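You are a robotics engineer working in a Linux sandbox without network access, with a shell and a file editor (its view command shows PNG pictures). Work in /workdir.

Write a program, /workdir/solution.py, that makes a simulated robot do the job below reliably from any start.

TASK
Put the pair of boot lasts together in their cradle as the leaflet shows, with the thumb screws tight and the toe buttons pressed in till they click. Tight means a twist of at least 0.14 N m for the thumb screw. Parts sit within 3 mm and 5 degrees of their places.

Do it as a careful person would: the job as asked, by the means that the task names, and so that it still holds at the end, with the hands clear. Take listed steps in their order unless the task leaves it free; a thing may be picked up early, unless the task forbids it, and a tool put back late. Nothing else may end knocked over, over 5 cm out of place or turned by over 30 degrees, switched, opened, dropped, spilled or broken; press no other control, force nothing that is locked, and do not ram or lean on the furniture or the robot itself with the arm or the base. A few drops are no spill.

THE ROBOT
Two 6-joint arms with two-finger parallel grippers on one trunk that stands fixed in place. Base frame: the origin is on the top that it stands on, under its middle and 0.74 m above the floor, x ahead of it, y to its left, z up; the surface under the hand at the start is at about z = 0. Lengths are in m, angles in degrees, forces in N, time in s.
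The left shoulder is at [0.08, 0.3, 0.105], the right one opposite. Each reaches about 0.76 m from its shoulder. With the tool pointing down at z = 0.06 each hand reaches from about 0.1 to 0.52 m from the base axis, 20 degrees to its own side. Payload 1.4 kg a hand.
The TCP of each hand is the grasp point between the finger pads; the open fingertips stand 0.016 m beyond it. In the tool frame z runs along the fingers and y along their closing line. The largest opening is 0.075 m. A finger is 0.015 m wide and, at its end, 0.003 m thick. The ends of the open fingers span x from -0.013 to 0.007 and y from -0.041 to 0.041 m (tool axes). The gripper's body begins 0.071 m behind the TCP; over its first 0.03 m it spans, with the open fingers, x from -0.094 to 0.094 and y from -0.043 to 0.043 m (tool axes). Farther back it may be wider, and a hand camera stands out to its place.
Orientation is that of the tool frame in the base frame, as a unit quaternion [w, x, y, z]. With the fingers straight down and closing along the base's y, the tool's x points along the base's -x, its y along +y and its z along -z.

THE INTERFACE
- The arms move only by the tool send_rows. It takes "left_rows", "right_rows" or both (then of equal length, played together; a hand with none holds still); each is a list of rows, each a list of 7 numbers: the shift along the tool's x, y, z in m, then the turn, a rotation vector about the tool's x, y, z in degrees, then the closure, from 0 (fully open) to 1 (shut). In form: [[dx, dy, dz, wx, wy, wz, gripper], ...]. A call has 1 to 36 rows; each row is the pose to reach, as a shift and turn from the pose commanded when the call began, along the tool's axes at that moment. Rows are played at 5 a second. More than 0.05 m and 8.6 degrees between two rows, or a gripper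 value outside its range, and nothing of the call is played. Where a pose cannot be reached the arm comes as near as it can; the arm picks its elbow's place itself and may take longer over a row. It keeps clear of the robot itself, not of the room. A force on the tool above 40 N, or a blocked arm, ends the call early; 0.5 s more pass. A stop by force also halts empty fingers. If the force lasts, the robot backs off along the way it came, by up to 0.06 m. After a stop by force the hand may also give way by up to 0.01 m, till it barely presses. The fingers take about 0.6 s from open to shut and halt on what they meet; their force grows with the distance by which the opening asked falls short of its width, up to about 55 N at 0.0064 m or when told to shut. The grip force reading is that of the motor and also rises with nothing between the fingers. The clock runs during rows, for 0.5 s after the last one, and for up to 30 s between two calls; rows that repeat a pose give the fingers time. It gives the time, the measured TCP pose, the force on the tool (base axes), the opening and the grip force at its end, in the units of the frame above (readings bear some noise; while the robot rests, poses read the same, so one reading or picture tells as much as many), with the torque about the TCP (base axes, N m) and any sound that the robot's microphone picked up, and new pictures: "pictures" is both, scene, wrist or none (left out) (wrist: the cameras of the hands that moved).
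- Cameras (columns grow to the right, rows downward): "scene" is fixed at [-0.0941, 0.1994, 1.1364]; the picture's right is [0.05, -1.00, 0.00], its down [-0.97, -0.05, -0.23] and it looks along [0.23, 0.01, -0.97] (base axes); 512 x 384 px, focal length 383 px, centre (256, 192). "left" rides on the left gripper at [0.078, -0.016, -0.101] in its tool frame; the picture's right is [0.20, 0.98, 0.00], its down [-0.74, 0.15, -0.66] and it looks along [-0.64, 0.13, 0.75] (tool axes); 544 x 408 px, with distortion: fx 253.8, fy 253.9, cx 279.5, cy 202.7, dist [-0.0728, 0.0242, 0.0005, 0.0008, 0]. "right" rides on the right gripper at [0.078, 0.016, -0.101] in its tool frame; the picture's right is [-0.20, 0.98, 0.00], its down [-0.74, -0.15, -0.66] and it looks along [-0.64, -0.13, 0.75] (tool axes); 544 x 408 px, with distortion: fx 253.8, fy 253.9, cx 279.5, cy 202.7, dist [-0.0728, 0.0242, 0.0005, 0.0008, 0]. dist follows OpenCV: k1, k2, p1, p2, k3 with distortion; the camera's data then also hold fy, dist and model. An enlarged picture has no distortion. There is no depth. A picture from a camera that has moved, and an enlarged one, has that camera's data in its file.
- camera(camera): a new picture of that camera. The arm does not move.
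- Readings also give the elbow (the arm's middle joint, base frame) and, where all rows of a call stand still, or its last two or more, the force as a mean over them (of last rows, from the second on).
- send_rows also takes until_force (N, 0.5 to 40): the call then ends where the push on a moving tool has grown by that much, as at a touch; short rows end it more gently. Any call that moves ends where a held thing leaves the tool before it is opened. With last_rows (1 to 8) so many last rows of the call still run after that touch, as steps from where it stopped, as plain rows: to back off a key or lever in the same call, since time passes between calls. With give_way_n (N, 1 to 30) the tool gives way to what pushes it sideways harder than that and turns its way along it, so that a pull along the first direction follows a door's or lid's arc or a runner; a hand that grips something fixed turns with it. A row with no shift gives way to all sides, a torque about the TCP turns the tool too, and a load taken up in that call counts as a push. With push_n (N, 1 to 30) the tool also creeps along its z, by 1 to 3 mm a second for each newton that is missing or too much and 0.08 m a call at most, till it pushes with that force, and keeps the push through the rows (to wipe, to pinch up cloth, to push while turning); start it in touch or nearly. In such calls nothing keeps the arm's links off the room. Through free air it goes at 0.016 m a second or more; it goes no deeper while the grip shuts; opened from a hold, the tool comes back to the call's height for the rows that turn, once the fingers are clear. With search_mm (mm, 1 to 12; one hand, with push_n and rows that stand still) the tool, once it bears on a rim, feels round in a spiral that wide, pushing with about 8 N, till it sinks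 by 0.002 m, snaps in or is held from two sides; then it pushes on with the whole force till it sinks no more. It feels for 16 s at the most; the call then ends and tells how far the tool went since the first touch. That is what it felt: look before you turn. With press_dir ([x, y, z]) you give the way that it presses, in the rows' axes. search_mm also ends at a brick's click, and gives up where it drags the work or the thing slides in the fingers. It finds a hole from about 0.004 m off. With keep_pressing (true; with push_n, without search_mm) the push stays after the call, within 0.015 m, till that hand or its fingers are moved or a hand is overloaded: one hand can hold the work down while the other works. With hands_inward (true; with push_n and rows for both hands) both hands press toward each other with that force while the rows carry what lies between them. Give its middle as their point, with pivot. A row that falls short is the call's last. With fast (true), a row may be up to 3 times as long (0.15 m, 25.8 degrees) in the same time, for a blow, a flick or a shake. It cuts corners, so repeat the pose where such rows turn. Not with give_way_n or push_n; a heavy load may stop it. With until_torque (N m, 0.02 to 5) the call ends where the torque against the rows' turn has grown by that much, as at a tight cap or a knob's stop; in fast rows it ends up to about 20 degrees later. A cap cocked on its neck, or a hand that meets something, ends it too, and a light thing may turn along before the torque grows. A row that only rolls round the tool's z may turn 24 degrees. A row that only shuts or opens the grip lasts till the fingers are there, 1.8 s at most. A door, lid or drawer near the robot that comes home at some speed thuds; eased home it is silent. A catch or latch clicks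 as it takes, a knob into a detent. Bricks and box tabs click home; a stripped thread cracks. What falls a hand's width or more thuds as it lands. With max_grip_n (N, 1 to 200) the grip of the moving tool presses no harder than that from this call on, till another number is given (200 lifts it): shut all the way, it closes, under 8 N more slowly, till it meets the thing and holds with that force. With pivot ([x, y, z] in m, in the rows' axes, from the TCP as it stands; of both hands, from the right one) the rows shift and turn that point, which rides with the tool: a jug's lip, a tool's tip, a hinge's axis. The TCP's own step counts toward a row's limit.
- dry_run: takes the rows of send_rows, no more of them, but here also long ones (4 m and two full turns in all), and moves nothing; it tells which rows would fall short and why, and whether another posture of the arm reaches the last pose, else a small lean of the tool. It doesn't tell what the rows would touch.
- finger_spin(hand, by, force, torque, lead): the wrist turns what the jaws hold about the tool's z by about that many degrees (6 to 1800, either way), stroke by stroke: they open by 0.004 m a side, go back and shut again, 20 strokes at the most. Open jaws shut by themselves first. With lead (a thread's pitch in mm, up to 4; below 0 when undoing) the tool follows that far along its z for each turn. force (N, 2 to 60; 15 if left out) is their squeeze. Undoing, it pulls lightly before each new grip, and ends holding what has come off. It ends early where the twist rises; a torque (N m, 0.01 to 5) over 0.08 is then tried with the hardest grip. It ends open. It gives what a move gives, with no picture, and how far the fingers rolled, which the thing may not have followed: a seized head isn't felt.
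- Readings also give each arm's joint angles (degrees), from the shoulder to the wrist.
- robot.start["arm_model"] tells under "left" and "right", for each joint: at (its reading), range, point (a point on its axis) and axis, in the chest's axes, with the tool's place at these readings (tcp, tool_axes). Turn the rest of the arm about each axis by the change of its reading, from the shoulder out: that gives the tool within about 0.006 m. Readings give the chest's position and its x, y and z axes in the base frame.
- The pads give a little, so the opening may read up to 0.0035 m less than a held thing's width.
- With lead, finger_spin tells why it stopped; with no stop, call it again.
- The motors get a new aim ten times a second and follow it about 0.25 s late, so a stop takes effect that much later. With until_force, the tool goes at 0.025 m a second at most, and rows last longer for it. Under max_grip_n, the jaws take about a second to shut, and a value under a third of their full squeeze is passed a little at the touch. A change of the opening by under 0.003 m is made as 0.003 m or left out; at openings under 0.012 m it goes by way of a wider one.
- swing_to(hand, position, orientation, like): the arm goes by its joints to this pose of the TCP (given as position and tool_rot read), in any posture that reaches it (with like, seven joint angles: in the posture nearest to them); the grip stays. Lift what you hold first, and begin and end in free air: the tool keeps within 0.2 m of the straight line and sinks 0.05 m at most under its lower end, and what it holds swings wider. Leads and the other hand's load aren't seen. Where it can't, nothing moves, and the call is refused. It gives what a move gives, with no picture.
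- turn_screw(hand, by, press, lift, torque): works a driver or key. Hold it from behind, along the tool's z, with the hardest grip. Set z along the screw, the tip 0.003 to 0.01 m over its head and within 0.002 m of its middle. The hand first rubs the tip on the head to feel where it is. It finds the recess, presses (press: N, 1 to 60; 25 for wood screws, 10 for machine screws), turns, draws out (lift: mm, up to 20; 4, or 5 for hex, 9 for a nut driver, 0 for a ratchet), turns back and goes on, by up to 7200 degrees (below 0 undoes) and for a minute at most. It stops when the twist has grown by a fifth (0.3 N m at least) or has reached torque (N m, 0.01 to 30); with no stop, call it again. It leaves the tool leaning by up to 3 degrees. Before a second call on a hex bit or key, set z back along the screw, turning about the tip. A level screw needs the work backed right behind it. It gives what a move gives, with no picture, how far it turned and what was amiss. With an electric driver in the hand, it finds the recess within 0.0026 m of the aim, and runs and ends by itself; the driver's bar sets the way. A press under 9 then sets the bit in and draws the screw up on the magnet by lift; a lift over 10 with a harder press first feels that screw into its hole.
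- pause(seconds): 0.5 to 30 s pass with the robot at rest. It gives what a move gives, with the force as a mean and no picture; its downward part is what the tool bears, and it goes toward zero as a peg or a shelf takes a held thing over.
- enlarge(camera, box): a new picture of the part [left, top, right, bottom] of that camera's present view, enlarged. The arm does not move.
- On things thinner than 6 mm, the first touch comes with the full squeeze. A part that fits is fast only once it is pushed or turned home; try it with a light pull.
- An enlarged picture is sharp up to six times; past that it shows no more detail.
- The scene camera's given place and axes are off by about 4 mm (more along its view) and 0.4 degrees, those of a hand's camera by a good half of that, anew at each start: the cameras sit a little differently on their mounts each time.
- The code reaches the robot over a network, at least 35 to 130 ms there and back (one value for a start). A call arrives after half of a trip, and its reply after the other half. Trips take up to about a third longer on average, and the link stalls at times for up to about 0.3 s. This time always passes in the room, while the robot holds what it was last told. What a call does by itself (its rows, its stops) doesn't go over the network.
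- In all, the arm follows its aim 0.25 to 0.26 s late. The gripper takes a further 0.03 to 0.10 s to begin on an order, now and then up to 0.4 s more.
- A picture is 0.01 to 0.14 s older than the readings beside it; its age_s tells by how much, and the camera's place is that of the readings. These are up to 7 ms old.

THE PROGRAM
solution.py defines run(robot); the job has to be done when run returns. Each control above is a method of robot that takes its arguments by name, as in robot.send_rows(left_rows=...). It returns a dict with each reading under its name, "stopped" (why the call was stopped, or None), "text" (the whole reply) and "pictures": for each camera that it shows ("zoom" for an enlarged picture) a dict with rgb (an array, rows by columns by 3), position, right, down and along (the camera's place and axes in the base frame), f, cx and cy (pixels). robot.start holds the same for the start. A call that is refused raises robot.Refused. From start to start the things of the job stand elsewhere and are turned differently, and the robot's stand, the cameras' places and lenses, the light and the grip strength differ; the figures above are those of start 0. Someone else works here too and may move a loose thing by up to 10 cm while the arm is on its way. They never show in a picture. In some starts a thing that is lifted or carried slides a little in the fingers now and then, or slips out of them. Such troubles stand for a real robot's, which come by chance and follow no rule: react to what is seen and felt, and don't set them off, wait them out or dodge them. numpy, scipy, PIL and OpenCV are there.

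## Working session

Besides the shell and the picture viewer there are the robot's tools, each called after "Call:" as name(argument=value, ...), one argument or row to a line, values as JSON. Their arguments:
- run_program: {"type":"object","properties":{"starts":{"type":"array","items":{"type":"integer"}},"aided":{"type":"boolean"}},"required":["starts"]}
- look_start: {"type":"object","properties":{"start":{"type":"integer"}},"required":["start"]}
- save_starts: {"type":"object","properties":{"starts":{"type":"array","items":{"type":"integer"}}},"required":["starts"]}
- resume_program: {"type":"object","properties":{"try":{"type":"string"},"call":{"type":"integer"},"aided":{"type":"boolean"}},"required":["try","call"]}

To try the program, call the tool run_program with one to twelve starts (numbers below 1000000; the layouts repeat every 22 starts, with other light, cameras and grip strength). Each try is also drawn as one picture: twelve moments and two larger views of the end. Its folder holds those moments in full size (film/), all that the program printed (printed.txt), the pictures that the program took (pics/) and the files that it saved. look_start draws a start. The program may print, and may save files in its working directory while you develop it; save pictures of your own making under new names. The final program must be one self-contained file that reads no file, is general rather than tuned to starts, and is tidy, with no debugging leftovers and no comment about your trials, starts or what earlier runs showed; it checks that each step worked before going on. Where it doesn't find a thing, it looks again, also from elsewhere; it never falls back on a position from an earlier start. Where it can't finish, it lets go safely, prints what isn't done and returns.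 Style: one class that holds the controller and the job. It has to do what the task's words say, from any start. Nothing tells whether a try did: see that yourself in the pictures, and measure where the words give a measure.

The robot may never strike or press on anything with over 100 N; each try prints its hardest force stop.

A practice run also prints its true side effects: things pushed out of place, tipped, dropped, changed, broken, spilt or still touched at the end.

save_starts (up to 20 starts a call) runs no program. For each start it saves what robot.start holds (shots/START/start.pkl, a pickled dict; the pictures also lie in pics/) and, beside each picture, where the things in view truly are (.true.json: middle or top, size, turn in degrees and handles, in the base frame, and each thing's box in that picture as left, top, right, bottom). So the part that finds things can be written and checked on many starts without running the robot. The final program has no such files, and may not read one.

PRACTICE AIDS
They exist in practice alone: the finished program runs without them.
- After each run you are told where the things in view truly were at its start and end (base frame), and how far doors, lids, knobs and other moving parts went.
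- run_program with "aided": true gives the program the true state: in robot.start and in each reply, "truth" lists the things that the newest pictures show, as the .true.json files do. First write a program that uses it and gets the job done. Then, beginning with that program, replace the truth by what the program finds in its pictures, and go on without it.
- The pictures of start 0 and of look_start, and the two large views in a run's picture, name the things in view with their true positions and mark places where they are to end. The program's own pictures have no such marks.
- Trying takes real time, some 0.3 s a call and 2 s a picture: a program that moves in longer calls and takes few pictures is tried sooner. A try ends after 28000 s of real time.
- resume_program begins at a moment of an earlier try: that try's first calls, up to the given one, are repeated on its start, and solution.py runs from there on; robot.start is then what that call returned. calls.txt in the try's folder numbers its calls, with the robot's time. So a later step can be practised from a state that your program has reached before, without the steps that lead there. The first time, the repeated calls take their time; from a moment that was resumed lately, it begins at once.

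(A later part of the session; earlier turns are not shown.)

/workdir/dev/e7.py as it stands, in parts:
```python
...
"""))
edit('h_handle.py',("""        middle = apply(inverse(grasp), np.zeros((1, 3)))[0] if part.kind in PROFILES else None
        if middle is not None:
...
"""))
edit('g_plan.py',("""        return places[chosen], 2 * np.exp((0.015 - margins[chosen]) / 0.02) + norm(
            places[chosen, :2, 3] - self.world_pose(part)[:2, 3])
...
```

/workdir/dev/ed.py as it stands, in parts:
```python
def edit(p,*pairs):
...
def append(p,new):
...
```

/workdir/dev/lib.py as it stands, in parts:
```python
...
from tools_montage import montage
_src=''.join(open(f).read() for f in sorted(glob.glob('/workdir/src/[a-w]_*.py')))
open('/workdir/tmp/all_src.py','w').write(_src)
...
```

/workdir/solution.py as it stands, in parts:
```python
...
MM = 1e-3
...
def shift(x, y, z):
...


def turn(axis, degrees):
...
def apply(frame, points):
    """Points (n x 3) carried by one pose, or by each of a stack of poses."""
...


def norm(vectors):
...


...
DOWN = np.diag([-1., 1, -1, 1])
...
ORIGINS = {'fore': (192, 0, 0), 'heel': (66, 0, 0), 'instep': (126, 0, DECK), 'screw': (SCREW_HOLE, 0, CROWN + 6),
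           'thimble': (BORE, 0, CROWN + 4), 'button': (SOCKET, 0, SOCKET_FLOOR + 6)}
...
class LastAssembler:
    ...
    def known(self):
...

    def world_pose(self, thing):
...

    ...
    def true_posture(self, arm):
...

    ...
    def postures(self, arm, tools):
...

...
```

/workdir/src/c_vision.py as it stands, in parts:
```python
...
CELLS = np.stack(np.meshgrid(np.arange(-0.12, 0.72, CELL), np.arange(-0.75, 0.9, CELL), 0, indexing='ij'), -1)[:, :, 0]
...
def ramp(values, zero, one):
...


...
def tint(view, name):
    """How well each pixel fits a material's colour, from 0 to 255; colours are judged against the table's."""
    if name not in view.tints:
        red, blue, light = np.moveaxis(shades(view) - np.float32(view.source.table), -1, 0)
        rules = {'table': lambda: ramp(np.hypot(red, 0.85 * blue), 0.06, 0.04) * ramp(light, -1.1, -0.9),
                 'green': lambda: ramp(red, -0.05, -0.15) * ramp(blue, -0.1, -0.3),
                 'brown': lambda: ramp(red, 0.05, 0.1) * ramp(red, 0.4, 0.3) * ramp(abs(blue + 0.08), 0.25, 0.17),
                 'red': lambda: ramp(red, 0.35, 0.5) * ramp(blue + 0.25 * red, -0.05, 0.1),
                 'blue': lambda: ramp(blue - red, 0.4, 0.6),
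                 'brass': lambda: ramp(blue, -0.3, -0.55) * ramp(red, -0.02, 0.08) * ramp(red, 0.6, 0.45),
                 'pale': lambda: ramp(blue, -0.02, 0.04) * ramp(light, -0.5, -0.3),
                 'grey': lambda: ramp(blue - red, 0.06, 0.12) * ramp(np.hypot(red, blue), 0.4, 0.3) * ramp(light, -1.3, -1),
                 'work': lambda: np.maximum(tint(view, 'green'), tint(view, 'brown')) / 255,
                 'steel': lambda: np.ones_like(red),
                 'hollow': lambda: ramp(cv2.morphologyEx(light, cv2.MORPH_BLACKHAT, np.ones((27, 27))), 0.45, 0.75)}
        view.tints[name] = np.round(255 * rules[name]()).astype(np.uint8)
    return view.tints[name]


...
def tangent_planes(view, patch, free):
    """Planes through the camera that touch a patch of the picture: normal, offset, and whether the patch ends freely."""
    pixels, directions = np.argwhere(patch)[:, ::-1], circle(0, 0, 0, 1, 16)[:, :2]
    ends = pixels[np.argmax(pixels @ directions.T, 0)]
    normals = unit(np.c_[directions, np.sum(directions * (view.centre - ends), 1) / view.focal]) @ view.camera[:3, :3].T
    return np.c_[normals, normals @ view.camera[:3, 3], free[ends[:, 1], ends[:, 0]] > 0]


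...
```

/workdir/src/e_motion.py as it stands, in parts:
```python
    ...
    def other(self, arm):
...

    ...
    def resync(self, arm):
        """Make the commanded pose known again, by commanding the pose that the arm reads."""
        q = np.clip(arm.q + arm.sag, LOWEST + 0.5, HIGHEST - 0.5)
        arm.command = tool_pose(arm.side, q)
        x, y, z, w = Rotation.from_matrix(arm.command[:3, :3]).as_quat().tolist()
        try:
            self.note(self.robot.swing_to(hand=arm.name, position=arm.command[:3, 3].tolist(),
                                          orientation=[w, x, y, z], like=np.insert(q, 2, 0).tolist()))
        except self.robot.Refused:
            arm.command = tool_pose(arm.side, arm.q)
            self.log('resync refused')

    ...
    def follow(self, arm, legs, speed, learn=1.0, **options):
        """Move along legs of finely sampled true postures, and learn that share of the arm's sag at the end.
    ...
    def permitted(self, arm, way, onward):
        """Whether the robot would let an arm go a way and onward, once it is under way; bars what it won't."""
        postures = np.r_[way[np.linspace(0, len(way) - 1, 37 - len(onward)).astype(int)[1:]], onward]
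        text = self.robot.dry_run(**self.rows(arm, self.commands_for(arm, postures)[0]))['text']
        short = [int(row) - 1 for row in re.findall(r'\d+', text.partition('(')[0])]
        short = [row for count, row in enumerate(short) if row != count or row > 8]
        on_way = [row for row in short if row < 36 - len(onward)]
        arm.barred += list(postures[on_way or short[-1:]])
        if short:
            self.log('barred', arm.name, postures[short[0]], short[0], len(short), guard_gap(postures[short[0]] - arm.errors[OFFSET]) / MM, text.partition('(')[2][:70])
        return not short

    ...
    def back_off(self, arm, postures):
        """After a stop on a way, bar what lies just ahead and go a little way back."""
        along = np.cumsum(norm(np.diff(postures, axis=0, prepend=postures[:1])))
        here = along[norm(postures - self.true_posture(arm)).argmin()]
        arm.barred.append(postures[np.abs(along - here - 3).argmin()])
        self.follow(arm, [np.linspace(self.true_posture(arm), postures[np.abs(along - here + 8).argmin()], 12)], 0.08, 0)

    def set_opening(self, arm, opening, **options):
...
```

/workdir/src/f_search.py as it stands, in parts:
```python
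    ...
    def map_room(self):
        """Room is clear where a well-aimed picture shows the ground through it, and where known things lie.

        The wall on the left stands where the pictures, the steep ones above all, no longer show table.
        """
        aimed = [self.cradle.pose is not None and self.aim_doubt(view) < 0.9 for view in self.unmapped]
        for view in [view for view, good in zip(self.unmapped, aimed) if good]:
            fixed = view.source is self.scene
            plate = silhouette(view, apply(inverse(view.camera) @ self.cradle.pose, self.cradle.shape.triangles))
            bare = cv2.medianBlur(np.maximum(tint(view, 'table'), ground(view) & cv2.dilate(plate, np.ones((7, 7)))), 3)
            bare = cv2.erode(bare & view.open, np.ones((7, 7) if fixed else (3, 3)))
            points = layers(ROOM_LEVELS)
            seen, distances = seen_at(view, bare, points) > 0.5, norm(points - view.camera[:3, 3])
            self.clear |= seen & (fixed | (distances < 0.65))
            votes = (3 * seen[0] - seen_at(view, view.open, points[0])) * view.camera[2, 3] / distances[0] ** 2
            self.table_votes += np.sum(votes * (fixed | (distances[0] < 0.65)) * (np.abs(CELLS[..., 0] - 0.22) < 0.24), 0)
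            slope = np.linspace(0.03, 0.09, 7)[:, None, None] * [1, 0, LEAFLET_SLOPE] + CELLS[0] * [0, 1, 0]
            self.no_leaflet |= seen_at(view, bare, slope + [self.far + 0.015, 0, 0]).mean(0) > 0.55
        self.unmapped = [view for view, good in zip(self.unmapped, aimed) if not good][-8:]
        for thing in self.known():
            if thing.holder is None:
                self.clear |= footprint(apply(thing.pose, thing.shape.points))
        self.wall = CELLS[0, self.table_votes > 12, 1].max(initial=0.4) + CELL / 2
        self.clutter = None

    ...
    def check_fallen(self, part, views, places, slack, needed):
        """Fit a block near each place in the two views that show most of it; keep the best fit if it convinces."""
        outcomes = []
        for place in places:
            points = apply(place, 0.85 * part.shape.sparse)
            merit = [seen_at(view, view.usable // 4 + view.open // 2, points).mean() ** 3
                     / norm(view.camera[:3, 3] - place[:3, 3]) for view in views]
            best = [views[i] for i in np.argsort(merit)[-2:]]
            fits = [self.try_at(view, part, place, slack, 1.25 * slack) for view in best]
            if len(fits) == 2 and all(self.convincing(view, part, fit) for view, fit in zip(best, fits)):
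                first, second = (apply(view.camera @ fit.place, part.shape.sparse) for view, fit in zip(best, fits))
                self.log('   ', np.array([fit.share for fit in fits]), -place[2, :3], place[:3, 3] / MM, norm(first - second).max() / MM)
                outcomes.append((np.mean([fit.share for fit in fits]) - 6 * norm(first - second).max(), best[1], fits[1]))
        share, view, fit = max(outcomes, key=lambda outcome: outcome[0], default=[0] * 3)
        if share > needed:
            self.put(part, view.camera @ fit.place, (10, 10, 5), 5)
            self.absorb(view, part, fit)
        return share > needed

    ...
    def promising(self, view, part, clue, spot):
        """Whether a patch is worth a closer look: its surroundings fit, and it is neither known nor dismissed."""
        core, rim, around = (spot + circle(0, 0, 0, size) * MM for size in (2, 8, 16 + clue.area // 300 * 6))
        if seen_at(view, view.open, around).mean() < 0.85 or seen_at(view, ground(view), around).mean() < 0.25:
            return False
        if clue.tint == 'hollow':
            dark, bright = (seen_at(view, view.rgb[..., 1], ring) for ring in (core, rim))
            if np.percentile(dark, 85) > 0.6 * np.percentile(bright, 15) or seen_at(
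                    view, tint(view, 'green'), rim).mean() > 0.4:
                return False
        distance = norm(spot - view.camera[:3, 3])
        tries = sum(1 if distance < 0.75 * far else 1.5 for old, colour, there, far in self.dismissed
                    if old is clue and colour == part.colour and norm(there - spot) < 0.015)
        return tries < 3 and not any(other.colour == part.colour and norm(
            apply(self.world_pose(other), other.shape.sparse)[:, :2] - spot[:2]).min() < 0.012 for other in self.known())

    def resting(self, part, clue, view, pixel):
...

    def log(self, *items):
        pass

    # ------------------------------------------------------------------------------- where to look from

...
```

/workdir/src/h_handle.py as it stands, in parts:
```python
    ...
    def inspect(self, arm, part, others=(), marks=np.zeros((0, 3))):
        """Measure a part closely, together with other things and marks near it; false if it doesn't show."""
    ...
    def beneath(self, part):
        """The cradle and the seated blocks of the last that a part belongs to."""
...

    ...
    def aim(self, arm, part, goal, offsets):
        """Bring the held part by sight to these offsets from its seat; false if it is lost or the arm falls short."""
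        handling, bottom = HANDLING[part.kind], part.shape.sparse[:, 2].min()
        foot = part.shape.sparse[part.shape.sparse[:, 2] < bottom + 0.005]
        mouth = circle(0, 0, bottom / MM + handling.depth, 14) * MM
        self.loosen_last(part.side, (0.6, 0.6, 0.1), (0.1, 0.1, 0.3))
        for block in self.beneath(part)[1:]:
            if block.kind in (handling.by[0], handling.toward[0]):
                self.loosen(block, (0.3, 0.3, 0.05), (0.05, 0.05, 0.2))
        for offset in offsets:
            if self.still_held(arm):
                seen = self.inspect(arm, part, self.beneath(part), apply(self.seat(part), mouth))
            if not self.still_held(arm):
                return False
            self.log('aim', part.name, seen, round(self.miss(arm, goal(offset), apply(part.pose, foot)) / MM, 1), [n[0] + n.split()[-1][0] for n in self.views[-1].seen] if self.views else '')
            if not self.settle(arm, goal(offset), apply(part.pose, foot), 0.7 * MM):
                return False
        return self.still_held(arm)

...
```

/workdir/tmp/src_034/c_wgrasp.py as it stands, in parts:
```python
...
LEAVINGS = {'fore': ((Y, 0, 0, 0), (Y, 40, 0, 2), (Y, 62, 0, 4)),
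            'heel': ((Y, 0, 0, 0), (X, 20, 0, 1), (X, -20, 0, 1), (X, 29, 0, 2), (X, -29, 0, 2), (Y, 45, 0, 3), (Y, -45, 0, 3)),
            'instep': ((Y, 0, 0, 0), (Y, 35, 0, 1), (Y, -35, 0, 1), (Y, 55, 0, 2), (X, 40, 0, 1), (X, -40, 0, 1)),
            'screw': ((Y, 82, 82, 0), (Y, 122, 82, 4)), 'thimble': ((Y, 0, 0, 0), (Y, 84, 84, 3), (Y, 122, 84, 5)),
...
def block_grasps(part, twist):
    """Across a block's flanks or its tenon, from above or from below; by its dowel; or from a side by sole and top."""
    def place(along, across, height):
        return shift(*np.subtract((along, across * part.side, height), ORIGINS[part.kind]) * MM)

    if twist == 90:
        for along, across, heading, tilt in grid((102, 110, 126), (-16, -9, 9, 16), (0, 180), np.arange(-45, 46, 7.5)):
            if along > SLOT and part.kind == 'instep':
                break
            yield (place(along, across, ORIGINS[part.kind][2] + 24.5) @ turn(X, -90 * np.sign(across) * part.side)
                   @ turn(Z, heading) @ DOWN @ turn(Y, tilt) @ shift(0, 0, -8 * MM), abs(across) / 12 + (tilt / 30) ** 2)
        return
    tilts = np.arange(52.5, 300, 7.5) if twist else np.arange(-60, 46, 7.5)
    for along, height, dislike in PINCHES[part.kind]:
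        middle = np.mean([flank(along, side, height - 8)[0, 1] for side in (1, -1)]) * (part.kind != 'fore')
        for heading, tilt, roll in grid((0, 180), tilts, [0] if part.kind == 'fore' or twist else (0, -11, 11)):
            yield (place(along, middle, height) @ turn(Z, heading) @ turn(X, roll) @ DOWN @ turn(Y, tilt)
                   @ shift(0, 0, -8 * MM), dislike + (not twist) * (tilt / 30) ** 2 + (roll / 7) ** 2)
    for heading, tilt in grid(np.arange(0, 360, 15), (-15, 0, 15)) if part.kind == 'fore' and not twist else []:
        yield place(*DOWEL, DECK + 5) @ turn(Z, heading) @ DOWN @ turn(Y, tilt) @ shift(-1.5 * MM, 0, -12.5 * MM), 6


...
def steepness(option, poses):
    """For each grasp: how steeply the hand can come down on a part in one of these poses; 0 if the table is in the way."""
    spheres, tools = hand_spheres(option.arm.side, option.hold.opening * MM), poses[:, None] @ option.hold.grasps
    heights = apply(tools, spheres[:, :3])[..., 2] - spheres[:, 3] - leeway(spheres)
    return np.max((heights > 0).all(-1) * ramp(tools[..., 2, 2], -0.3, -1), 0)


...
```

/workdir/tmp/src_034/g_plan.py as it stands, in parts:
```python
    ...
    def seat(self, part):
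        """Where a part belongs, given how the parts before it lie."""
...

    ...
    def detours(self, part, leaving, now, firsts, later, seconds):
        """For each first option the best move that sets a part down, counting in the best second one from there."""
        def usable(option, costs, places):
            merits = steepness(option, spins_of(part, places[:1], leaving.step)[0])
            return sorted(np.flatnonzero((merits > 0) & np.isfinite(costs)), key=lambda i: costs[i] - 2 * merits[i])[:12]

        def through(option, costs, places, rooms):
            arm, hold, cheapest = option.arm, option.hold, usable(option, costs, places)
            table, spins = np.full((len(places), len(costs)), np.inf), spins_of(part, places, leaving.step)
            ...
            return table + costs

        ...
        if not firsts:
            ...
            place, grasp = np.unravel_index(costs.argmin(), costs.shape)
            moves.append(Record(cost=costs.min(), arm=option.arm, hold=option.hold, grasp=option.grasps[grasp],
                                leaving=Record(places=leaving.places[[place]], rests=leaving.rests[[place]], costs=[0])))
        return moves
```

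```bash
cd /workdir/dev; cat > e.py <<'EOF'
from ed import *
edit('c_vision.py',
("""                 'grey': lambda: ramp(blue - red, 0.06, 0.12) * ramp(np.hypot(red, blue), 0.4, 0.3) * ramp(light, -1.3, -1),
""","""                 'grey': lambda: (ramp(blue - red, 0.06, 0.12) * ramp(np.hypot(red, blue), 0.4, 0.3)
                                  * ramp(light, -1.3, -1)),
"""),
("Planes through the camera that touch a patch of the picture: normal, offset, and whether the patch ends freely.",
 "Planes through the camera that touch a patch of the picture: normal, offset, and whether it ends freely."))
edit('c_wgrasp.py',
("""(X, 29, 0, 2), (X, -29, 0, 2), (Y, 45, 0, 3), (Y, -45, 0, 3)),""","""(X, 29, 0, 2), (X, -29, 0, 2),
                     (Y, 45, 0, 3), (Y, -45, 0, 3)),"""),
("""            yield (place(along, across, ORIGINS[part.kind][2] + 24.5) @ turn(X, -90 * np.sign(across) * part.side)
                   @ turn(Z, heading) @ DOWN @ turn(Y, tilt) @ shift(0, 0, -8 * MM), abs(across) / 12 + (tilt / 30) ** 2)
""","""            yield (place(along, across, ORIGINS[part.kind][2] + 24.5) @ turn(X, -90 * np.sign(across) * part.side)
                   @ turn(Z, heading) @ DOWN @ turn(Y, tilt) @ shift(0, 0, -8 * MM),
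                   abs(across) / 12 + (tilt / 30) ** 2)
"""),
("For each grasp: how steeply the hand can come down on a part in one of these poses; 0 if the table is in the way.",
 "For each grasp: how steeply the hand can come down on a part in one of these poses; 0 if it meets the table."))
edit('e_motion.py',
("""        if short:
            self.log('barred',""","""        short and self.log('barred',"""),
("""        self.follow(arm, [np.linspace(self.true_posture(arm), postures[np.abs(along - here + 8).argmin()], 12)], 0.08, 0)
""","""        behind = postures[np.abs(along - here + 8).argmin()]
        self.follow(arm, [np.linspace(self.true_posture(arm), behind, 12)], 0.08, 0)
"""))
edit('f_search.py',
("""            self.table_votes += np.sum(votes * (fixed | (distances[0] < 0.65)) * (np.abs(CELLS[..., 0] - 0.22) < 0.24), 0)
""","""            votes *= (fixed | (distances[0] < 0.65)) & (np.abs(CELLS[..., 0] - 0.22) < 0.24)
            self.table_votes += votes.sum(0)
"""),
("""                outcomes.append((np.mean([fit.share for fit in fits]) - 6 * norm(first - second).max(), best[1], fits[1]))
""","""                share = np.mean([fit.share for fit in fits]) - 6 * norm(first - second).max()
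                outcomes.append((share, best[1], fits[1]))
"""),
("""        return tries < 3 and not any(other.colour == part.colour and norm(
            apply(self.world_pose(other), other.shape.sparse)[:, :2] - spot[:2]).min() < 0.012 for other in self.known())
""","""        twins = [apply(self.world_pose(other), other.shape.sparse) for other in self.known()
                 if other.colour == part.colour]
        return tries < 3 and all(norm(points[:, :2] - spot[:2]).min() >= 0.012 for points in twins)
"""))
edit('g_plan.py',
("""            return sorted(np.flatnonzero((merits > 0) & np.isfinite(costs)), key=lambda i: costs[i] - 2 * merits[i])[:12]
""","""            possible = np.flatnonzero((merits > 0) & np.isfinite(costs))
            return sorted(possible, key=lambda i: costs[i] - 2 * merits[i])[:12]
"""),
("""            moves.append(Record(cost=costs.min(), arm=option.arm, hold=option.hold, grasp=option.grasps[grasp],
                                leaving=Record(places=leaving.places[[place]], rests=leaving.rests[[place]], costs=[0])))
""","""            chosen = Record(places=leaving.places[[place]], rests=leaving.rests[[place]], costs=[0])
            moves.append(Record(cost=costs.min(), arm=option.arm, hold=option.hold, grasp=option.grasps[grasp],
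                                leaving=chosen))
"""))
edit('h_handle.py',
("""                seen = self.inspect(arm, part, self.beneath(part), apply(self.seat(part), mouth))
""","""                self.inspect(arm, part, self.beneath(part), apply(self.seat(part), mouth))
"""),
("self.log('aim', part.name, seen, ","self.log('aim', part.name, "))
EOF
python3 e.py
cat > final.py <<'EOF'
import glob,re,ast,sys,builtins
s=''.join(open(f).read() for f in sorted(glob.glob('/workdir/src/[a-w]_*.py')))
s=s.replace("    def log(self, *items):\n        pass\n\n","")
s=''.join(l for l in s.splitlines(True) if 'self.log(' not in l)
tree=ast.parse(s)
for i,l in enumerate(s.splitlines(),1):
    if len(l)>120 or l!=l.rstrip():print('long',i,len(l))
words=re.findall(r'\w+',s)
from collections import Counter
C=Counter(words)
for n in ast.walk(tree):
    if isinstance(n,ast.FunctionDef):
        if C[n.name]<2:print('unused def',n.name)
        st={x.id for x in ast.walk(n) if isinstance(x,ast.Name) and isinstance(x.ctx,ast.Store)}|{a.arg for a in n.args.args}
        ld={x.id for x in ast.walk(n) if isinstance(x,ast.Name) and isinstance(x.ctx,ast.Load)}
        for v in st-ld-{'_','self'}:print('unused',n.name,v)
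for w,c in C.items():
    if c==1 and w.isupper() and len(w)>2:print('const once',w)
open(sys.argv[1] if len(sys.argv)>1 else '/workdir/solution.py','w').write(s);print(len(s.splitlines()),'lines')
EOF
python3 final.py /workdir/tmp/final_test.py; ./mk.sh x8.py; export OMP_NUM_THREADS=1 OPENBLAS_NUM_THREADS=1; timeout 500 python3 t13.py 030_start6/J_656.pkl '[10]' | tail -8
```

```text
unused def __init__
const once CV_32FC1
const once INTER_CUBIC
const once INTER_LINEAR
const once MORPH_BLACKHAT
const once BORDER_CONSTANT
const once DIST_L2
2644 lines
9 81 aim left button 15.8 
12 93 aim left button 2.3 
15 102 aim left button 3.1 
19 116 stage (0 0 -1.5) [-1.9 0.0 -1.5 -9.5 1.8 150.5]
22 128 over left button left 0.185
29 181 pushed 14 snap [249.3 319.9 68.7] (-0.3 -0.5 0.6)
29 181 pressed True -0.863
left button True 3.7614734172821045
```

Call:
run_program(
  starts=[29,7,51,23,59,46,47,53,54,56,57,60],
  aided=true,
)

```text
start 29: the program ran to its end; ended at 1525 s after 962 calls; force stops 0; side effects: none; picture: runs/036_start29/film.png
truly, at the start (base frame, m): left forepart middle [0.202, -0.07, 0.031], turned -177.0 degrees; left heel part middle [0.367, -0.064, 0.049], turned -177.0 degrees; left instep block middle [0.398, -0.198, 0.024], turned -154.0 degrees; steel thimble middle [0.098, 0.074, 0.021], turned -66.0 degrees; right forepart middle [0.211, 0.329, 0.031], turned -79.0 degrees; right heel part middle [0.367, 0.324, 0.049], turned 177.0 degrees; right instep block middle [0.44, 0.447, 0.024], turned 165.0 degrees; steel thimble middle [-0.015, 0.308, 0.021], turned 127.0 degrees; thumb screw middle [0.052, -0.103, 0.007], turned 173.0 degrees; red toe button middle [0.222, 0.065, 0.012], turned 26.0 degrees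; thumb screw middle [0.157, 0.21, 0.015], turned 141.0 degrees; guide pin middle [0.418, -0.308, 0.027], turned 90.0 degrees; thumb nut middle [0.418, -0.368, 0.027], turned 90.0 degrees; black tread block middle [0.336, -0.301, 0.01], turned -101.0 degrees; brass size insert middle [0.335, -0.385, 0.008], turned -90.0 degrees; leaflet middle [0.547, 0.13, 0.133], turned -90.0 degrees
truly, at the end (base frame, m): left forepart middle [0.228, 0.073, 0.036], turned 180.0 degrees; left heel part middle [0.353, 0.068, 0.054], turned 179.0 degrees; left instep block middle [0.291, 0.071, 0.079], turned 179.0 degrees; steel thimble middle [0.382, 0.187, 0.09], turned -156.0 degrees; right forepart middle [0.227, 0.188, 0.036], turned 180.0 degrees; right heel part middle [0.351, 0.191, 0.054], turned 180.0 degrees; right instep block middle [0.29, 0.189, 0.079], turned 180.0 degrees; steel thimble middle [0.384, 0.072, 0.09], turned 140.0 degrees; thumb screw middle [0.318, 0.187, 0.082], turned 124.0 degrees; red toe button middle [0.201, 0.073, 0.041], turned -176.0 degrees; thumb screw middle [0.32, 0.073, 0.082], turned -64.0 degrees; blue toe button middle [0.2, 0.188, 0.041], turned -105.0 degrees; guide pin middle [0.418, -0.308, 0.027], turned 90.0 degrees; black tread block middle [0.336, -0.301, 0.01], turned -101.0 degrees; leaflet middle [0.547, 0.13, 0.133], turned -90.0 degrees; orange tread block middle [0.25, -0.3, 0.01], turned -43.0 degrees
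STOP 664  stopped in row 7 (right hand): the held thing left the tool; the commanded pose is now the measured one []
STOP 876  stopped in row 7 (left hand): the held thing left the tool; the commanded pose is now the measured one []
Both lasts are assembled in the cradle.

start 7: the program ran to its end; ended at 1663 s after 838 calls; force stops 0; side effects: none; picture: runs/036_start7/film.png
truly, at the start (base frame, m): left forepart middle [0.202, -0.07, 0.031], turned -177.0 degrees; left heel part middle [0.367, -0.064, 0.049], turned -177.0 degrees; left instep block middle [0.398, -0.198, 0.024], turned -154.0 degrees; steel thimble middle [0.098, 0.074, 0.021], turned -66.0 degrees; right forepart middle [0.211, 0.329, 0.031], turned -79.0 degrees; right heel part middle [0.367, 0.324, 0.049], turned 177.0 degrees; right instep block middle [0.44, 0.447, 0.024], turned 165.0 degrees; steel thimble middle [-0.015, 0.308, 0.021], turned 127.0 degrees; thumb screw middle [0.052, -0.103, 0.007], turned 173.0 degrees; red toe button middle [0.222, 0.065, 0.012], turned 26.0 degrees; thumb screw middle [0.157, 0.21, 0.015], turned 141.0 degrees; guide pin middle [0.418, -0.308, 0.027], turned 90.0 degrees; thumb nut middle [0.418, -0.368, 0.027], turned 90.0 degrees; black tread block middle [0.336, -0.301, 0.01], turned -101.0 degrees; brass size insert middle [0.335, -0.385, 0.008], turned -90.0 degrees; orange tread block middle [0.25, -0.3, 0.01], turned -43.0 degrees
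truly, at the end (base frame, m): left forepart middle [0.227, 0.072, 0.036], turned 180.0 degrees; left heel part middle [0.351, 0.067, 0.054], turned 180.0 degrees; left instep block middle [0.289, 0.07, 0.079], turned 180.0 degrees; steel thimble middle [0.382, 0.071, 0.09], turned -29.0 degrees; right forepart middle [0.228, 0.187, 0.036], turned -180.0 degrees; right heel part middle [0.352, 0.191, 0.054], turned -180.0 degrees; right instep block middle [0.291, 0.189, 0.079], turned -180.0 degrees; steel thimble middle [-0.015, 0.308, 0.021], turned 127.0 degrees; thumb screw middle [0.32, 0.187, 0.082], turned 75.0 degrees; red toe button middle [0.199, 0.072, 0.041], turned 172.0 degrees; thumb screw middle [0.318, 0.071, 0.082], turned -95.0 degrees; blue toe button middle [0.201, 0.187, 0.041], turned 138.0 degrees; leaflet middle [0.547, 0.13, 0.133], turned -90.0 degrees; guide pin middle [0.418, -0.308, 0.027], turned 90.0 degrees; black tread block middle [0.336, -0.301, 0.01], turned -101.0 degrees; thumb nut middle [0.418, -0.368, 0.027], turned 90.0 degrees
STOP 723  None ["left hand out of reach, approached as far as the arm can: row 4 (row 4: the arm would meet the robot's body; short by 0.004 m and 2.0 degrees)"]
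Not done: right thimble (not in place)

start 51: the program ran to its end; ended at 1648 s after 1049 calls; force stops 0; side effects: none; picture: runs/036_start51/film.png
truly, at the start (base frame, m): left forepart middle [0.202, -0.07, 0.031], turned -177.0 degrees; left heel part middle [0.367, -0.064, 0.049], turned -177.0 degrees; left instep block middle [0.398, -0.198, 0.024], turned -154.0 degrees; steel thimble middle [0.098, 0.074, 0.021], turned -66.0 degrees; right forepart middle [0.211, 0.329, 0.031], turned -79.0 degrees; right heel part middle [0.367, 0.324, 0.049], turned 177.0 degrees; right instep block middle [0.44, 0.447, 0.024], turned 165.0 degrees; steel thimble middle [-0.015, 0.308, 0.021], turned 127.0 degrees; thumb screw middle [0.052, -0.103, 0.007], turned 173.0 degrees; red toe button middle [0.222, 0.065, 0.012], turned 26.0 degrees; thumb screw middle [0.157, 0.21, 0.015], turned 141.0 degrees; guide pin middle [0.418, -0.308, 0.027], turned 90.0 degrees; thumb nut middle [0.418, -0.368, 0.027], turned 90.0 degrees; black tread block middle [0.336, -0.301, 0.01], turned -101.0 degrees; brass size insert middle [0.335, -0.385, 0.008], turned -90.0 degrees; orange tread block middle [0.25, -0.3, 0.01], turned -43.0 degrees
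truly, at the end (base frame, m): left forepart middle [0.229, 0.073, 0.036], turned 179.0 degrees; left heel part middle [0.353, 0.068, 0.054], turned 180.0 degrees; left instep block middle [0.291, 0.07, 0.079], turned 180.0 degrees; steel thimble middle [0.384, 0.072, 0.09], turned 39.0 degrees; right forepart middle [0.228, 0.187, 0.036], turned -180.0 degrees; right heel part middle [0.352, 0.191, 0.054], turned -180.0 degrees; right instep block middle [0.291, 0.189, 0.079], turned -180.0 degrees; steel thimble middle [0.383, 0.187, 0.09], turned 73.0 degrees; thumb screw middle [0.319, 0.187, 0.082], turned -136.0 degrees; thumb screw middle [0.32, 0.072, 0.082], turned -94.0 degrees; blue toe button middle [0.2, 0.187, 0.041], turned 168.0 degrees; guide pin middle [0.418, -0.308, 0.027], turned 90.0 degrees; black tread block middle [0.336, -0.301, 0.01], turned -101.0 degrees; leaflet middle [0.547, 0.13, 0.133], turned -90.0 degrees; thumb nut middle [0.418, -0.368, 0.027], turned 90.0 degrees; orange tread block middle [0.25, -0.3, 0.01], turned -43.0 degrees
Both lasts are assembled in the cradle.

start 23: the program ran to its end; ended at 924 s after 629 calls; force stops 0; side effects: none; picture: runs/036_start23/film.png
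truly, at the start (base frame, m): left forepart middle [0.196, 0.188, 0.031], turned -10.0 degrees; left heel part middle [0.372, 0.179, 0.049], turned 175.0 degrees; left instep block middle [0.487, 0.079, 0.024], turned -166.0 degrees; steel thimble middle [0.141, 0.093, 0.021], turned -92.0 degrees; right forepart middle [0.243, 0.569, 0.031], turned 167.0 degrees; right heel part middle [0.417, 0.574, 0.049], turned 177.0 degrees; right instep block middle [0.426, 0.694, 0.024], turned -167.0 degrees; steel thimble middle [0.113, 0.422, 0.021], turned -69.0 degrees; thumb screw middle [0.264, 0.058, 0.036], turned 55.0 degrees; thumb screw middle [0.123, 0.695, 0.007], turned 117.0 degrees; blue toe button middle [0.113, 0.598, 0.007], turned 23.0 degrees; blue mould frame middle [0.418, -0.35, 0.016], turned -90.0 degrees; brass size insert middle [0.385, -0.135, 0.008], turned -90.0 degrees; leaflet middle [0.597, -0.35, 0.133], turned -90.0 degrees; thumb nut middle [0.468, -0.118, 0.027], turned 90.0 degrees; leaflet middle [0.6, 0.382, 0.133], turned -91.0 degrees
truly, at the end (base frame, m): left forepart middle [0.279, 0.323, 0.036], turned 179.0 degrees; left heel part middle [0.403, 0.318, 0.054], turned 179.0 degrees; left instep block middle [0.342, 0.32, 0.079], turned 180.0 degrees; steel thimble middle [0.432, 0.438, 0.09], turned -48.0 degrees; right forepart middle [0.278, 0.439, 0.036], turned 179.0 degrees; right heel part middle [0.402, 0.442, 0.054], turned 179.0 degrees; right instep block middle [0.341, 0.44, 0.079], turned 179.0 degrees; steel thimble middle [0.434, 0.321, 0.09], turned -174.0 degrees; thumb screw middle [0.37, 0.322, 0.082], turned 68.0 degrees; thumb screw middle [0.369, 0.438, 0.082], turned 152.0 degrees; blue toe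 button middle [0.25, 0.439, 0.041], turned 161.0 degrees; leaflet middle [0.6, 0.382, 0.133], turned -91.0 degrees; thumb nut middle [0.468, -0.118, 0.027], turned 90.0 degrees; brass size insert middle [0.385, -0.135, 0.008], turned -90.0 degrees; black tread block middle [0.301, -0.135, 0.01], turned -97.0 degrees; black tread block middle [0.215, -0.136, 0.01], turned -56.0 degrees
STOP 122  stopped in row 6 (left hand): the held thing left the tool; the commanded pose is now the measured one []
STOP 126  stopped in row 5 (left hand): the held thing left the tool; the commanded pose is now the measured one []
Not done: left fore (not in place)

start 59: the program ran to its end; ended at 1389 s after 844 calls; force stops 0; side effects: none; picture: runs/036_start59/film.png
truly, at the start (base frame, m): left forepart middle [0.112, 0.165, 0.031], turned 176.0 degrees; left heel part middle [0.367, 0.136, 0.049], turned -177.0 degrees; left instep block middle [0.388, 0.008, 0.024], turned -163.0 degrees; right forepart middle [0.04, 0.477, 0.031], turned 72.0 degrees; right heel part middle [0.335, 0.516, 0.049], turned -23.0 degrees; steel thimble middle [-0.019, 0.636, 0.021], turned 62.0 degrees; thumb screw middle [0.268, -0.041, 0.008], turned -34.0 degrees; thumb screw middle [0.345, 0.372, 0.016], turned -137.0 degrees; blue mould frame middle [0.368, -0.4, 0.016], turned -90.0 degrees; leaflet middle [0.547, 0.33, 0.133], turned -90.0 degrees; thumb nut middle [0.418, -0.168, 0.027], turned 90.0 degrees; brass size insert middle [0.335, -0.185, 0.008], turned -90.0 degrees; leaflet middle [0.547, -0.4, 0.133], turned -90.0 degrees; guide pin middle [0.418, -0.108, 0.027], turned 90.0 degrees; orange tread block middle [0.25, -0.1, 0.01], turned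 -43.0 degrees; black tread block middle [0.16, -0.098, 0.01], turned -117.0 degrees
truly, at the end (base frame, m): left forepart middle [0.228, 0.271, 0.036], turned -180.0 degrees; left heel part middle [0.352, 0.267, 0.054], turned -180.0 degrees; left instep block middle [0.291, 0.269, 0.079], turned -180.0 degrees; steel thimble middle [0.383, 0.271, 0.09], turned -41.0 degrees; right forepart middle [0.229, 0.388, 0.036], turned 180.0 degrees; right heel part middle [0.353, 0.392, 0.054], turned 180.0 degrees; right instep block middle [0.292, 0.389, 0.079], turned 180.0 degrees; steel thimble middle [0.384, 0.387, 0.09], turned -28.0 degrees; thumb screw middle [0.32, 0.388, 0.082], turned 146.0 degrees; red toe button middle [0.201, 0.271, 0.041], turned -145.0 degrees; thumb screw middle [0.319, 0.271, 0.082], turned -138.0 degrees; blue toe button middle [0.201, 0.388, 0.041], turned 147.0 degrees; leaflet middle [0.547, 0.33, 0.133], turned -90.0 degrees; thumb nut middle [0.418, -0.168, 0.027], turned 90.0 degrees; brass size insert middle [0.335, -0.185, 0.008], turned -90.0 degrees; black tread block middle [0.251, -0.185, 0.01], turned -97.0 degrees
Both lasts are assembled in the cradle.

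start 46: the program ran to its end; ended at 1385 s after 838 calls; force stops 0; side effects: none; picture: runs/036_start46/film.png
truly, at the start (base frame, m): left forepart middle [0.252, -0.02, 0.031], turned -177.0 degrees; left heel part middle [0.417, -0.014, 0.049], turned -177.0 degrees; left instep block middle [0.509, -0.109, 0.024], turned 177.0 degrees; steel thimble middle [0.156, 0.065, 0.021], turned 162.0 degrees; right forepart middle [0.221, 0.396, 0.031], turned 170.0 degrees; right heel part middle [0.417, 0.374, 0.049], turned 177.0 degrees; right instep block middle [0.523, 0.487, 0.024], turned -165.0 degrees; steel thimble middle [0.292, 0.124, 0.026], turned 80.0 degrees; thumb screw middle [0.106, -0.125, 0.007], turned -179.0 degrees; red toe button middle [0.25, -0.202, 0.007], turned 97.0 degrees; thumb screw middle [0.072, 0.174, 0.008], turned 28.0 degrees; blue toe button middle [0.339, 0.538, 0.007], turned -114.0 degrees; thumb nut middle [0.468, -0.318, 0.027], turned 90.0 degrees; brass size insert middle [0.385, -0.335, 0.008], turned -90.0 degrees; black tread block middle [0.386, -0.251, 0.01], turned -101.0 degrees; guide pin middle [0.468, -0.258, 0.027], turned 90.0 degrees
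truly, at the end (base frame, m): left forepart middle [0.277, 0.122, 0.036], turned 180.0 degrees; left heel part middle [0.401, 0.117, 0.054], turned 179.0 degrees; left instep block middle [0.339, 0.12, 0.079], turned 180.0 degrees; steel thimble middle [0.433, 0.237, 0.09], turned -165.0 degrees; right forepart middle [0.278, 0.237, 0.036], turned -180.0 degrees; right heel part middle [0.402, 0.241, 0.054], turned 180.0 degrees; right instep block middle [0.341, 0.239, 0.079], turned 180.0 degrees; steel thimble middle [0.432, 0.121, 0.09], turned 100.0 degrees; thumb screw middle [0.368, 0.121, 0.082], turned -65.0 degrees; red toe button middle [0.249, 0.122, 0.041], turned 180.0 degrees; thumb screw middle [0.37, 0.237, 0.082], turned 81.0 degrees; blue toe button middle [0.251, 0.237, 0.041], turned -175.0 degrees; guide pin middle [0.468, -0.258, 0.027], turned 90.0 degrees; black tread block middle [0.386, -0.251, 0.01], turned -101.0 degrees; orange tread block middle [0.3, -0.25, 0.01], turned -43.0 degrees; leaflet middle [0.597, 0.18, 0.133], turned -90.0 degrees
STOP 440  None ["left hand out of reach, approached as far as the arm can: row 3 (row 3: the arm would meet the robot's body; short by 0.008 m and 0.0 degrees)"]
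STOP 453  None ["right hand out of reach, approached as far as the arm can: row 1 (row 1: the arm would meet the robot's body; short by 0.004 m and 0.0 degrees)"]
Both lasts are assembled in the cradle.

start 47: the program ran to its end; ended at 1625 s after 880 calls; force stops 0; side effects: none; picture: runs/036_start47/film.png
truly, at the start (base frame, m): left forepart middle [0.202, 0.03, 0.031], turned -177.0 degrees; left heel part middle [0.367, 0.036, 0.049], turned -177.0 degrees; left instep block middle [0.392, -0.06, 0.024], turned -174.0 degrees; steel thimble middle [0.124, 0.187, 0.021], turned -165.0 degrees; right forepart middle [0.054, 0.485, 0.031], turned -157.0 degrees; right heel part middle [0.302, 0.415, 0.049], turned -179.0 degrees; right instep block middle [0.349, 0.571, 0.024], turned -157.0 degrees; steel thimble middle [0.128, 0.257, 0.021], turned 18.0 degrees; thumb screw middle [0.054, 0.096, 0.007], turned 145.0 degrees; red toe button middle [0.29, -0.13, 0.007], turned -118.0 degrees; thumb screw middle [0.45, 0.508, 0.008], turned 106.0 degrees; thumb nut middle [0.418, -0.268, 0.027], turned 90.0 degrees; brass size insert middle [0.335, -0.285, 0.008], turned -90.0 degrees; guide pin middle [0.418, -0.208, 0.027], turned 90.0 degrees; leaflet middle [0.547, 0.23, 0.133], turned -90.0 degrees; black tread block middle [0.336, -0.201, 0.01], turned -101.0 degrees
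truly, at the end (base frame, m): left forepart middle [0.228, 0.171, 0.036], turned -180.0 degrees; left heel part middle [0.352, 0.167, 0.054], turned -180.0 degrees; left instep block middle [0.291, 0.169, 0.079], turned -179.0 degrees; steel thimble middle [0.384, 0.287, 0.09], turned 9.0 degrees; right forepart middle [0.229, 0.289, 0.036], turned 179.0 degrees; right heel part middle [0.353, 0.292, 0.054], turned 179.0 degrees; right instep block middle [0.292, 0.291, 0.079], turned 179.0 degrees; steel thimble middle [0.383, 0.171, 0.09], turned -159.0 degrees; thumb screw middle [0.32, 0.288, 0.082], turned 106.0 degrees; thumb screw middle [0.319, 0.171, 0.082], turned 165.0 degrees; blue toe button middle [0.201, 0.29, 0.041], turned -69.0 degrees; leaflet middle [0.547, 0.23, 0.133], turned -90.0 degrees; guide pin middle [0.418, -0.208, 0.027], turned 90.0 degrees; thumb nut middle [0.418, -0.268, 0.027], turned 90.0 degrees; brass size insert middle [0.335, -0.285, 0.008], turned -90.0 degrees; black tread block middle [0.251, -0.285, 0.01], turned -97.0 degrees
STOP 51  stopped in row 8 (right hand): the held thing left the tool; the commanded pose is now the measured one []
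STOP 363  stopped in row 5 (left hand): the held thing left the tool; the commanded pose is now the measured one []
STOP 633  stopped in row 5 (left hand): the held thing left the tool; the commanded pose is now the measured one []
STOP 766  stopped in row 6 (left hand): the held thing left the tool; the commanded pose is now the measured one []
Both lasts are assembled in the cradle.

start 53: the program ran to its end; ended at 2005 s after 1354 calls; force stops 1, the hardest at 46 N; side effects: none; picture: runs/036_start53/film.png
truly, at the start (base frame, m): left forepart middle [0.229, -0.182, 0.031], turned 128.0 degrees; left heel part middle [0.403, -0.149, 0.049], turned -178.0 degrees; left instep block middle [0.519, -0.285, 0.024], turned 152.0 degrees; steel thimble middle [0.368, 0.073, 0.026], turned 53.0 degrees; right forepart middle [0.254, 0.265, 0.031], turned -1.0 degrees; right heel part middle [0.417, 0.224, 0.049], turned 177.0 degrees; right instep block middle [0.487, 0.34, 0.024], turned -179.0 degrees; steel thimble middle [0.115, 0.092, 0.021], turned 33.0 degrees; thumb screw middle [0.101, -0.036, 0.007], turned -151.0 degrees; red toe button middle [0.45, -0.025, 0.012], turned 147.0 degrees; thumb screw middle [0.198, 0.17, 0.008], turned -142.0 degrees; blue toe button middle [0.139, 0.187, 0.007], turned -92.0 degrees; black tread block middle [0.386, -0.401, 0.01], turned -101.0 degrees; guide pin middle [0.468, -0.408, 0.027], turned 90.0 degrees; orange tread block middle [0.3, -0.4, 0.01], turned -43.0 degrees; thumb nut middle [0.468, -0.468, 0.027], turned 90.0 degrees
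truly, at the end (base frame, m): left forepart middle [0.282, -0.028, 0.037], turned -179.0 degrees; left heel part middle [0.407, -0.031, 0.059], turned -179.0 degrees; left instep block middle [0.344, -0.029, 0.082], turned -180.0 degrees; steel thimble middle [0.432, 0.087, 0.09], turned -65.0 degrees; right forepart middle [0.277, 0.088, 0.036], turned 180.0 degrees; right heel part middle [0.401, 0.091, 0.054], turned 179.0 degrees; right instep block middle [0.34, 0.089, 0.079], turned 179.0 degrees; steel thimble middle [0.436, -0.028, 0.096], turned 135.0 degrees; thumb screw middle [0.368, 0.087, 0.082], turned 57.0 degrees; red toe button middle [0.255, -0.029, 0.041], turned -11.0 degrees; thumb screw middle [0.373, -0.028, 0.086], turned -165.0 degrees; blue toe button middle [0.404, 0.27, 0.007], turned -58.0 degrees; leaflet middle [0.597, 0.03, 0.133], turned -90.0 degrees
STOP 586  stopped in row 3 (right hand): the force on the tool passed its limit at 46 N (the readings are from after the stop); the commanded pose is now the measured one []
time limit

start 54: the program ran to its end; ended at 1441 s after 873 calls; force stops 0; side effects: none; picture: runs/036_start54/film.png
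truly, at the start (base frame, m): left forepart middle [0.246, 0.098, 0.031], turned 45.0 degrees; left heel part middle [0.417, 0.086, 0.049], turned -177.0 degrees; left instep block middle [0.457, -0.054, 0.024], turned 159.0 degrees; steel thimble middle [0.111, 0.105, 0.021], turned 77.0 degrees; right forepart middle [0.174, 0.487, 0.031], turned 165.0 degrees; right heel part middle [0.417, 0.474, 0.049], turned 177.0 degrees; right instep block middle [0.471, 0.595, 0.024], turned -159.0 degrees; steel thimble middle [0.39, 0.646, 0.021], turned 116.0 degrees; thumb screw middle [0.389, 0.209, 0.016], turned -74.0 degrees; red toe button middle [0.421, 0.146, 0.007], turned 106.0 degrees; thumb screw middle [0.205, 0.657, 0.008], turned 127.0 degrees; blue toe button middle [0.142, 0.616, 0.007], turned -179.0 degrees; brass size insert middle [0.385, -0.235, 0.008], turned -90.0 degrees; thumb nut middle [0.468, -0.218, 0.027], turned 90.0 degrees; black tread block middle [0.301, -0.235, 0.01], turned -97.0 degrees; guide pin middle [0.468, -0.158, 0.027], turned 90.0 degrees
truly, at the end (base frame, m): left forepart middle [0.278, 0.221, 0.036], turned -180.0 degrees; left heel part middle [0.402, 0.217, 0.054], turned -180.0 degrees; left instep block middle [0.341, 0.219, 0.079], turned -180.0 degrees; steel thimble middle [0.433, 0.221, 0.09], turned 136.0 degrees; right forepart middle [0.278, 0.339, 0.036], turned 180.0 degrees; right heel part middle [0.402, 0.342, 0.054], turned 179.0 degrees; right instep block middle [0.341, 0.34, 0.079], turned 179.0 degrees; steel thimble middle [0.433, 0.337, 0.09], turned 20.0 degrees; thumb screw middle [0.369, 0.338, 0.082], turned 131.0 degrees; thumb screw middle [0.369, 0.221, 0.082], turned -174.0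 degrees; blue toe button middle [0.25, 0.339, 0.041], turned 106.0 degrees; leaflet middle [0.597, 0.28, 0.133], turned -90.0 degrees; thumb nut middle [0.468, -0.218, 0.027], turned 90.0 degrees; brass size insert middle [0.385, -0.235, 0.008], turned -90.0 degrees; black tread block middle [0.386, -0.151, 0.01], turned -101.0 degrees; orange tread block middle [0.3, -0.15, 0.01], turned -43.0 degrees
STOP 147  stopped in row 7 (left hand): the held thing left the tool; the commanded pose is now the measured one []
STOP 228  stopped in row 5 (left hand): the held thing left the tool; the commanded pose is now the measured one []
STOP 254  None ["left hand out of reach, approached as far as the arm can: row 7 (row 7: the arm would meet the robot's body; short by 0.006 m and 0.0 degrees)"]
Both lasts are assembled in the cradle.

start 56: the program ran to its end; ended at 1428 s after 836 calls; force stops 0; side effects: none; picture: runs/036_start56/film.png
truly, at the start (base frame, m): left forepart middle [0.125, 0.116, 0.031], turned 176.0 degrees; left heel part middle [0.391, 0.079, 0.049], turned 12.0 degrees; left instep block middle [0.401, -0.071, 0.024], turned 169.0 degrees; steel thimble middle [0.157, -0.029, 0.021], turned -90.0 degrees; right forepart middle [0.123, 0.505, 0.031], turned -146.0 degrees; right heel part middle [0.341, 0.45, 0.049], turned 9.0 degrees; right instep block middle [0.498, 0.61, 0.024], turned -156.0 degrees; steel thimble middle [0.178, 0.319, 0.021], turned 21.0 degrees; thumb screw middle [0.251, 0.212, 0.014], turned -140.0 degrees; thumb screw middle [0.381, 0.335, 0.016], turned -102.0 degrees; blue toe button middle [0.229, 0.34, 0.012], turned 91.0 degrees; brass size insert middle [0.385, -0.235, 0.008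], turned -90.0 degrees; thumb nut middle [0.468, -0.218, 0.027], turned 90.0 degrees; black tread block middle [0.301, -0.235, 0.01], turned -97.0 degrees; guide pin middle [0.468, -0.158, 0.027], turned 90.0 degrees; black tread block middle [0.386, -0.151, 0.01], turned -101.0 degrees
truly, at the end (base frame, m): left forepart middle [0.278, 0.221, 0.036], turned -180.0 degrees; left heel part middle [0.402, 0.217, 0.054], turned -180.0 degrees; left instep block middle [0.341, 0.219, 0.079], turned 180.0 degrees; steel thimble middle [0.433, 0.221, 0.09], turned 46.0 degrees; right forepart middle [0.277, 0.338, 0.036], turned 179.0 degrees; right heel part middle [0.401, 0.341, 0.054], turned 179.0 degrees; right instep block middle [0.34, 0.339, 0.079], turned 179.0 degrees; steel thimble middle [0.433, 0.336, 0.09], turned 54.0 degrees; thumb screw middle [0.369, 0.221, 0.082], turned -166.0 degrees; red toe button middle [0.251, 0.221, 0.041], turned -163.0 degrees; thumb screw middle [0.369, 0.337, 0.082], turned 5.0 degrees; blue toe button middle [0.25, 0.339, 0.041], turned 136.0 degrees; leaflet middle [0.594, 0.289, 0.133], turned -90.0 degrees; thumb nut middle [0.468, -0.218, 0.027], turned 90.0 degrees; guide pin middle [0.468, -0.158, 0.027], turned 90.0 degrees; brass size insert middle [0.385, -0.235, 0.008], turned -90.0 degrees
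Both lasts are assembled in the cradle.

start 57: the program ran to its end; ended at 1534 s after 990 calls; force stops 0; side effects: none; picture: runs/036_start57/film.png
truly, at the start (base frame, m): left forepart middle [0.169, 0.08, 0.031], turned 3.0 degrees; left heel part middle [0.381, 0.095, 0.049], turned -17.0 degrees; left instep block middle [0.469, -0.038, 0.024], turned 176.0 degrees; steel thimble middle [0.387, -0.093, 0.021], turned 126.0 degrees; right forepart middle [0.183, 0.5, 0.031], turned -5.0 degrees; right heel part middle [0.378, 0.464, 0.049], turned 172.0 degrees; right instep block middle [0.427, 0.564, 0.024], turned -174.0 degrees; steel thimble middle [0.573, 0.615, 0.021], turned 1.0 degrees; thumb screw middle [0.22, -0.08, 0.007], turned -151.0 degrees; red toe button middle [0.212, 0.217, 0.012], turned -150.0 degrees; thumb screw middle [0.577, 0.54, 0.007], turned -53.0 degrees; blue toe button middle [0.166, 0.261, 0.007], turned 178.0 degrees; brass size insert middle [0.385, -0.235, 0.008], turned -90.0 degrees; thumb nut middle [0.468, -0.218, 0.027], turned 90.0 degrees; black tread block middle [0.301, -0.235, 0.01], turned -97.0 degrees; guide pin middle [0.468, -0.158, 0.027], turned 90.0 degrees
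truly, at the end (base frame, m): left forepart middle [0.279, 0.221, 0.036], turned -180.0 degrees; left heel part middle [0.403, 0.218, 0.054], turned 180.0 degrees; left instep block middle [0.341, 0.219, 0.079], turned -179.0 degrees; steel thimble middle [0.434, 0.222, 0.09], turned -173.0 degrees; right forepart middle [0.278, 0.339, 0.036], turned 180.0 degrees; right heel part middle [0.403, 0.342, 0.054], turned 179.0 degrees; right instep block middle [0.341, 0.341, 0.079], turned -180.0 degrees; steel thimble middle [0.434, 0.337, 0.09], turned -48.0 degrees; thumb screw middle [0.37, 0.338, 0.082], turned 143.0 degrees; red toe button middle [0.251, 0.221, 0.041], turned -178.0 degrees; thumb screw middle [0.37, 0.222, 0.082], turned -106.0 degrees; blue toe button middle [0.251, 0.339, 0.041], turned 177.0 degrees; thumb nut middle [0.468, -0.218, 0.027], turned 90.0 degrees; guide pin middle [0.468, -0.158, 0.027], turned 90.0 degrees; leaflet middle [0.594, 0.262, 0.133], turned -93.0 degrees; brass size insert middle [0.385, -0.235, 0.008], turned -90.0 degrees
Both lasts are assembled in the cradle.

start 60: the program ran to its end; ended at 1075 s after 708 calls; force stops 0; side effects: none; picture: runs/036_start60/film.png
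truly, at the start (base frame, m): left forepart middle [0.21, 0.197, 0.031], turned 26.0 degrees; left heel part middle [0.395, 0.172, 0.049], turned -171.0 degrees; left instep block middle [0.422, 0.064, 0.024], turned 174.0 degrees; steel thimble middle [0.341, 0.01, 0.021], turned -46.0 degrees; right forepart middle [0.074, 0.455, 0.031], turned 145.0 degrees; right heel part middle [0.392, 0.544, 0.049], turned 163.0 degrees; thumb screw middle [0.409, 0.339, 0.013], turned -4.0 degrees; thumb screw middle [0.019, 0.609, 0.008], turned 127.0 degrees; blue toe button middle [0.525, 0.621, 0.007], turned 85.0 degrees; blue mould frame middle [0.418, -0.35, 0.016], turned -90.0 degrees; brass size insert middle [0.385, -0.135, 0.008], turned -90.0 degrees; leaflet middle [0.588, 0.373, 0.133], turned -92.0 degrees; leaflet middle [0.597, -0.35, 0.133], turned -90.0 degrees; thumb nut middle [0.468, -0.118, 0.027], turned 90.0 degrees; orange tread block middle [0.386, -0.565, 0.01], turned -135.0 degrees; black tread block middle [0.21, -0.048, 0.01], turned -117.0 degrees
truly, at the end (base frame, m): left forepart middle [0.278, 0.323, 0.036], turned 180.0 degrees; left heel part middle [0.402, 0.318, 0.054], turned 179.0 degrees; left instep block middle [0.341, 0.321, 0.079], turned 180.0 degrees; steel thimble middle [0.434, 0.321, 0.09], turned 22.0 degrees; right forepart middle [0.277, 0.439, 0.036], turned 180.0 degrees; right heel part middle [0.401, 0.443, 0.054], turned -180.0 degrees; right instep block middle [0.34, 0.441, 0.079], turned -179.0 degrees; steel thimble middle [0.433, 0.439, 0.09], turned -96.0 degrees; thumb screw middle [0.369, 0.439, 0.082], turned 121.0 degrees; thumb screw middle [0.37, 0.322, 0.082], turned -147.0 degrees; blue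 toe button middle [0.25, 0.439, 0.041], turned 125.0 degrees; leaflet middle [0.588, 0.373, 0.133], turned -92.0 degrees; thumb nut middle [0.468, -0.118, 0.027], turned 90.0 degrees; brass size insert middle [0.385, -0.135, 0.008], turned -90.0 degrees; guide pin middle [0.468, -0.058, 0.027], turned 90.0 degrees; blue mould frame middle [0.418, -0.35, 0.016], turned -90.0 degrees
STOP 245  stopped in row 6 (left hand): the held thing left the tool; the commanded pose is now the measured one []
STOP 504  stopped in row 5 (left hand): the held thing left the tool; the commanded pose is now the measured one []
Both lasts are assembled in the cradle.
```

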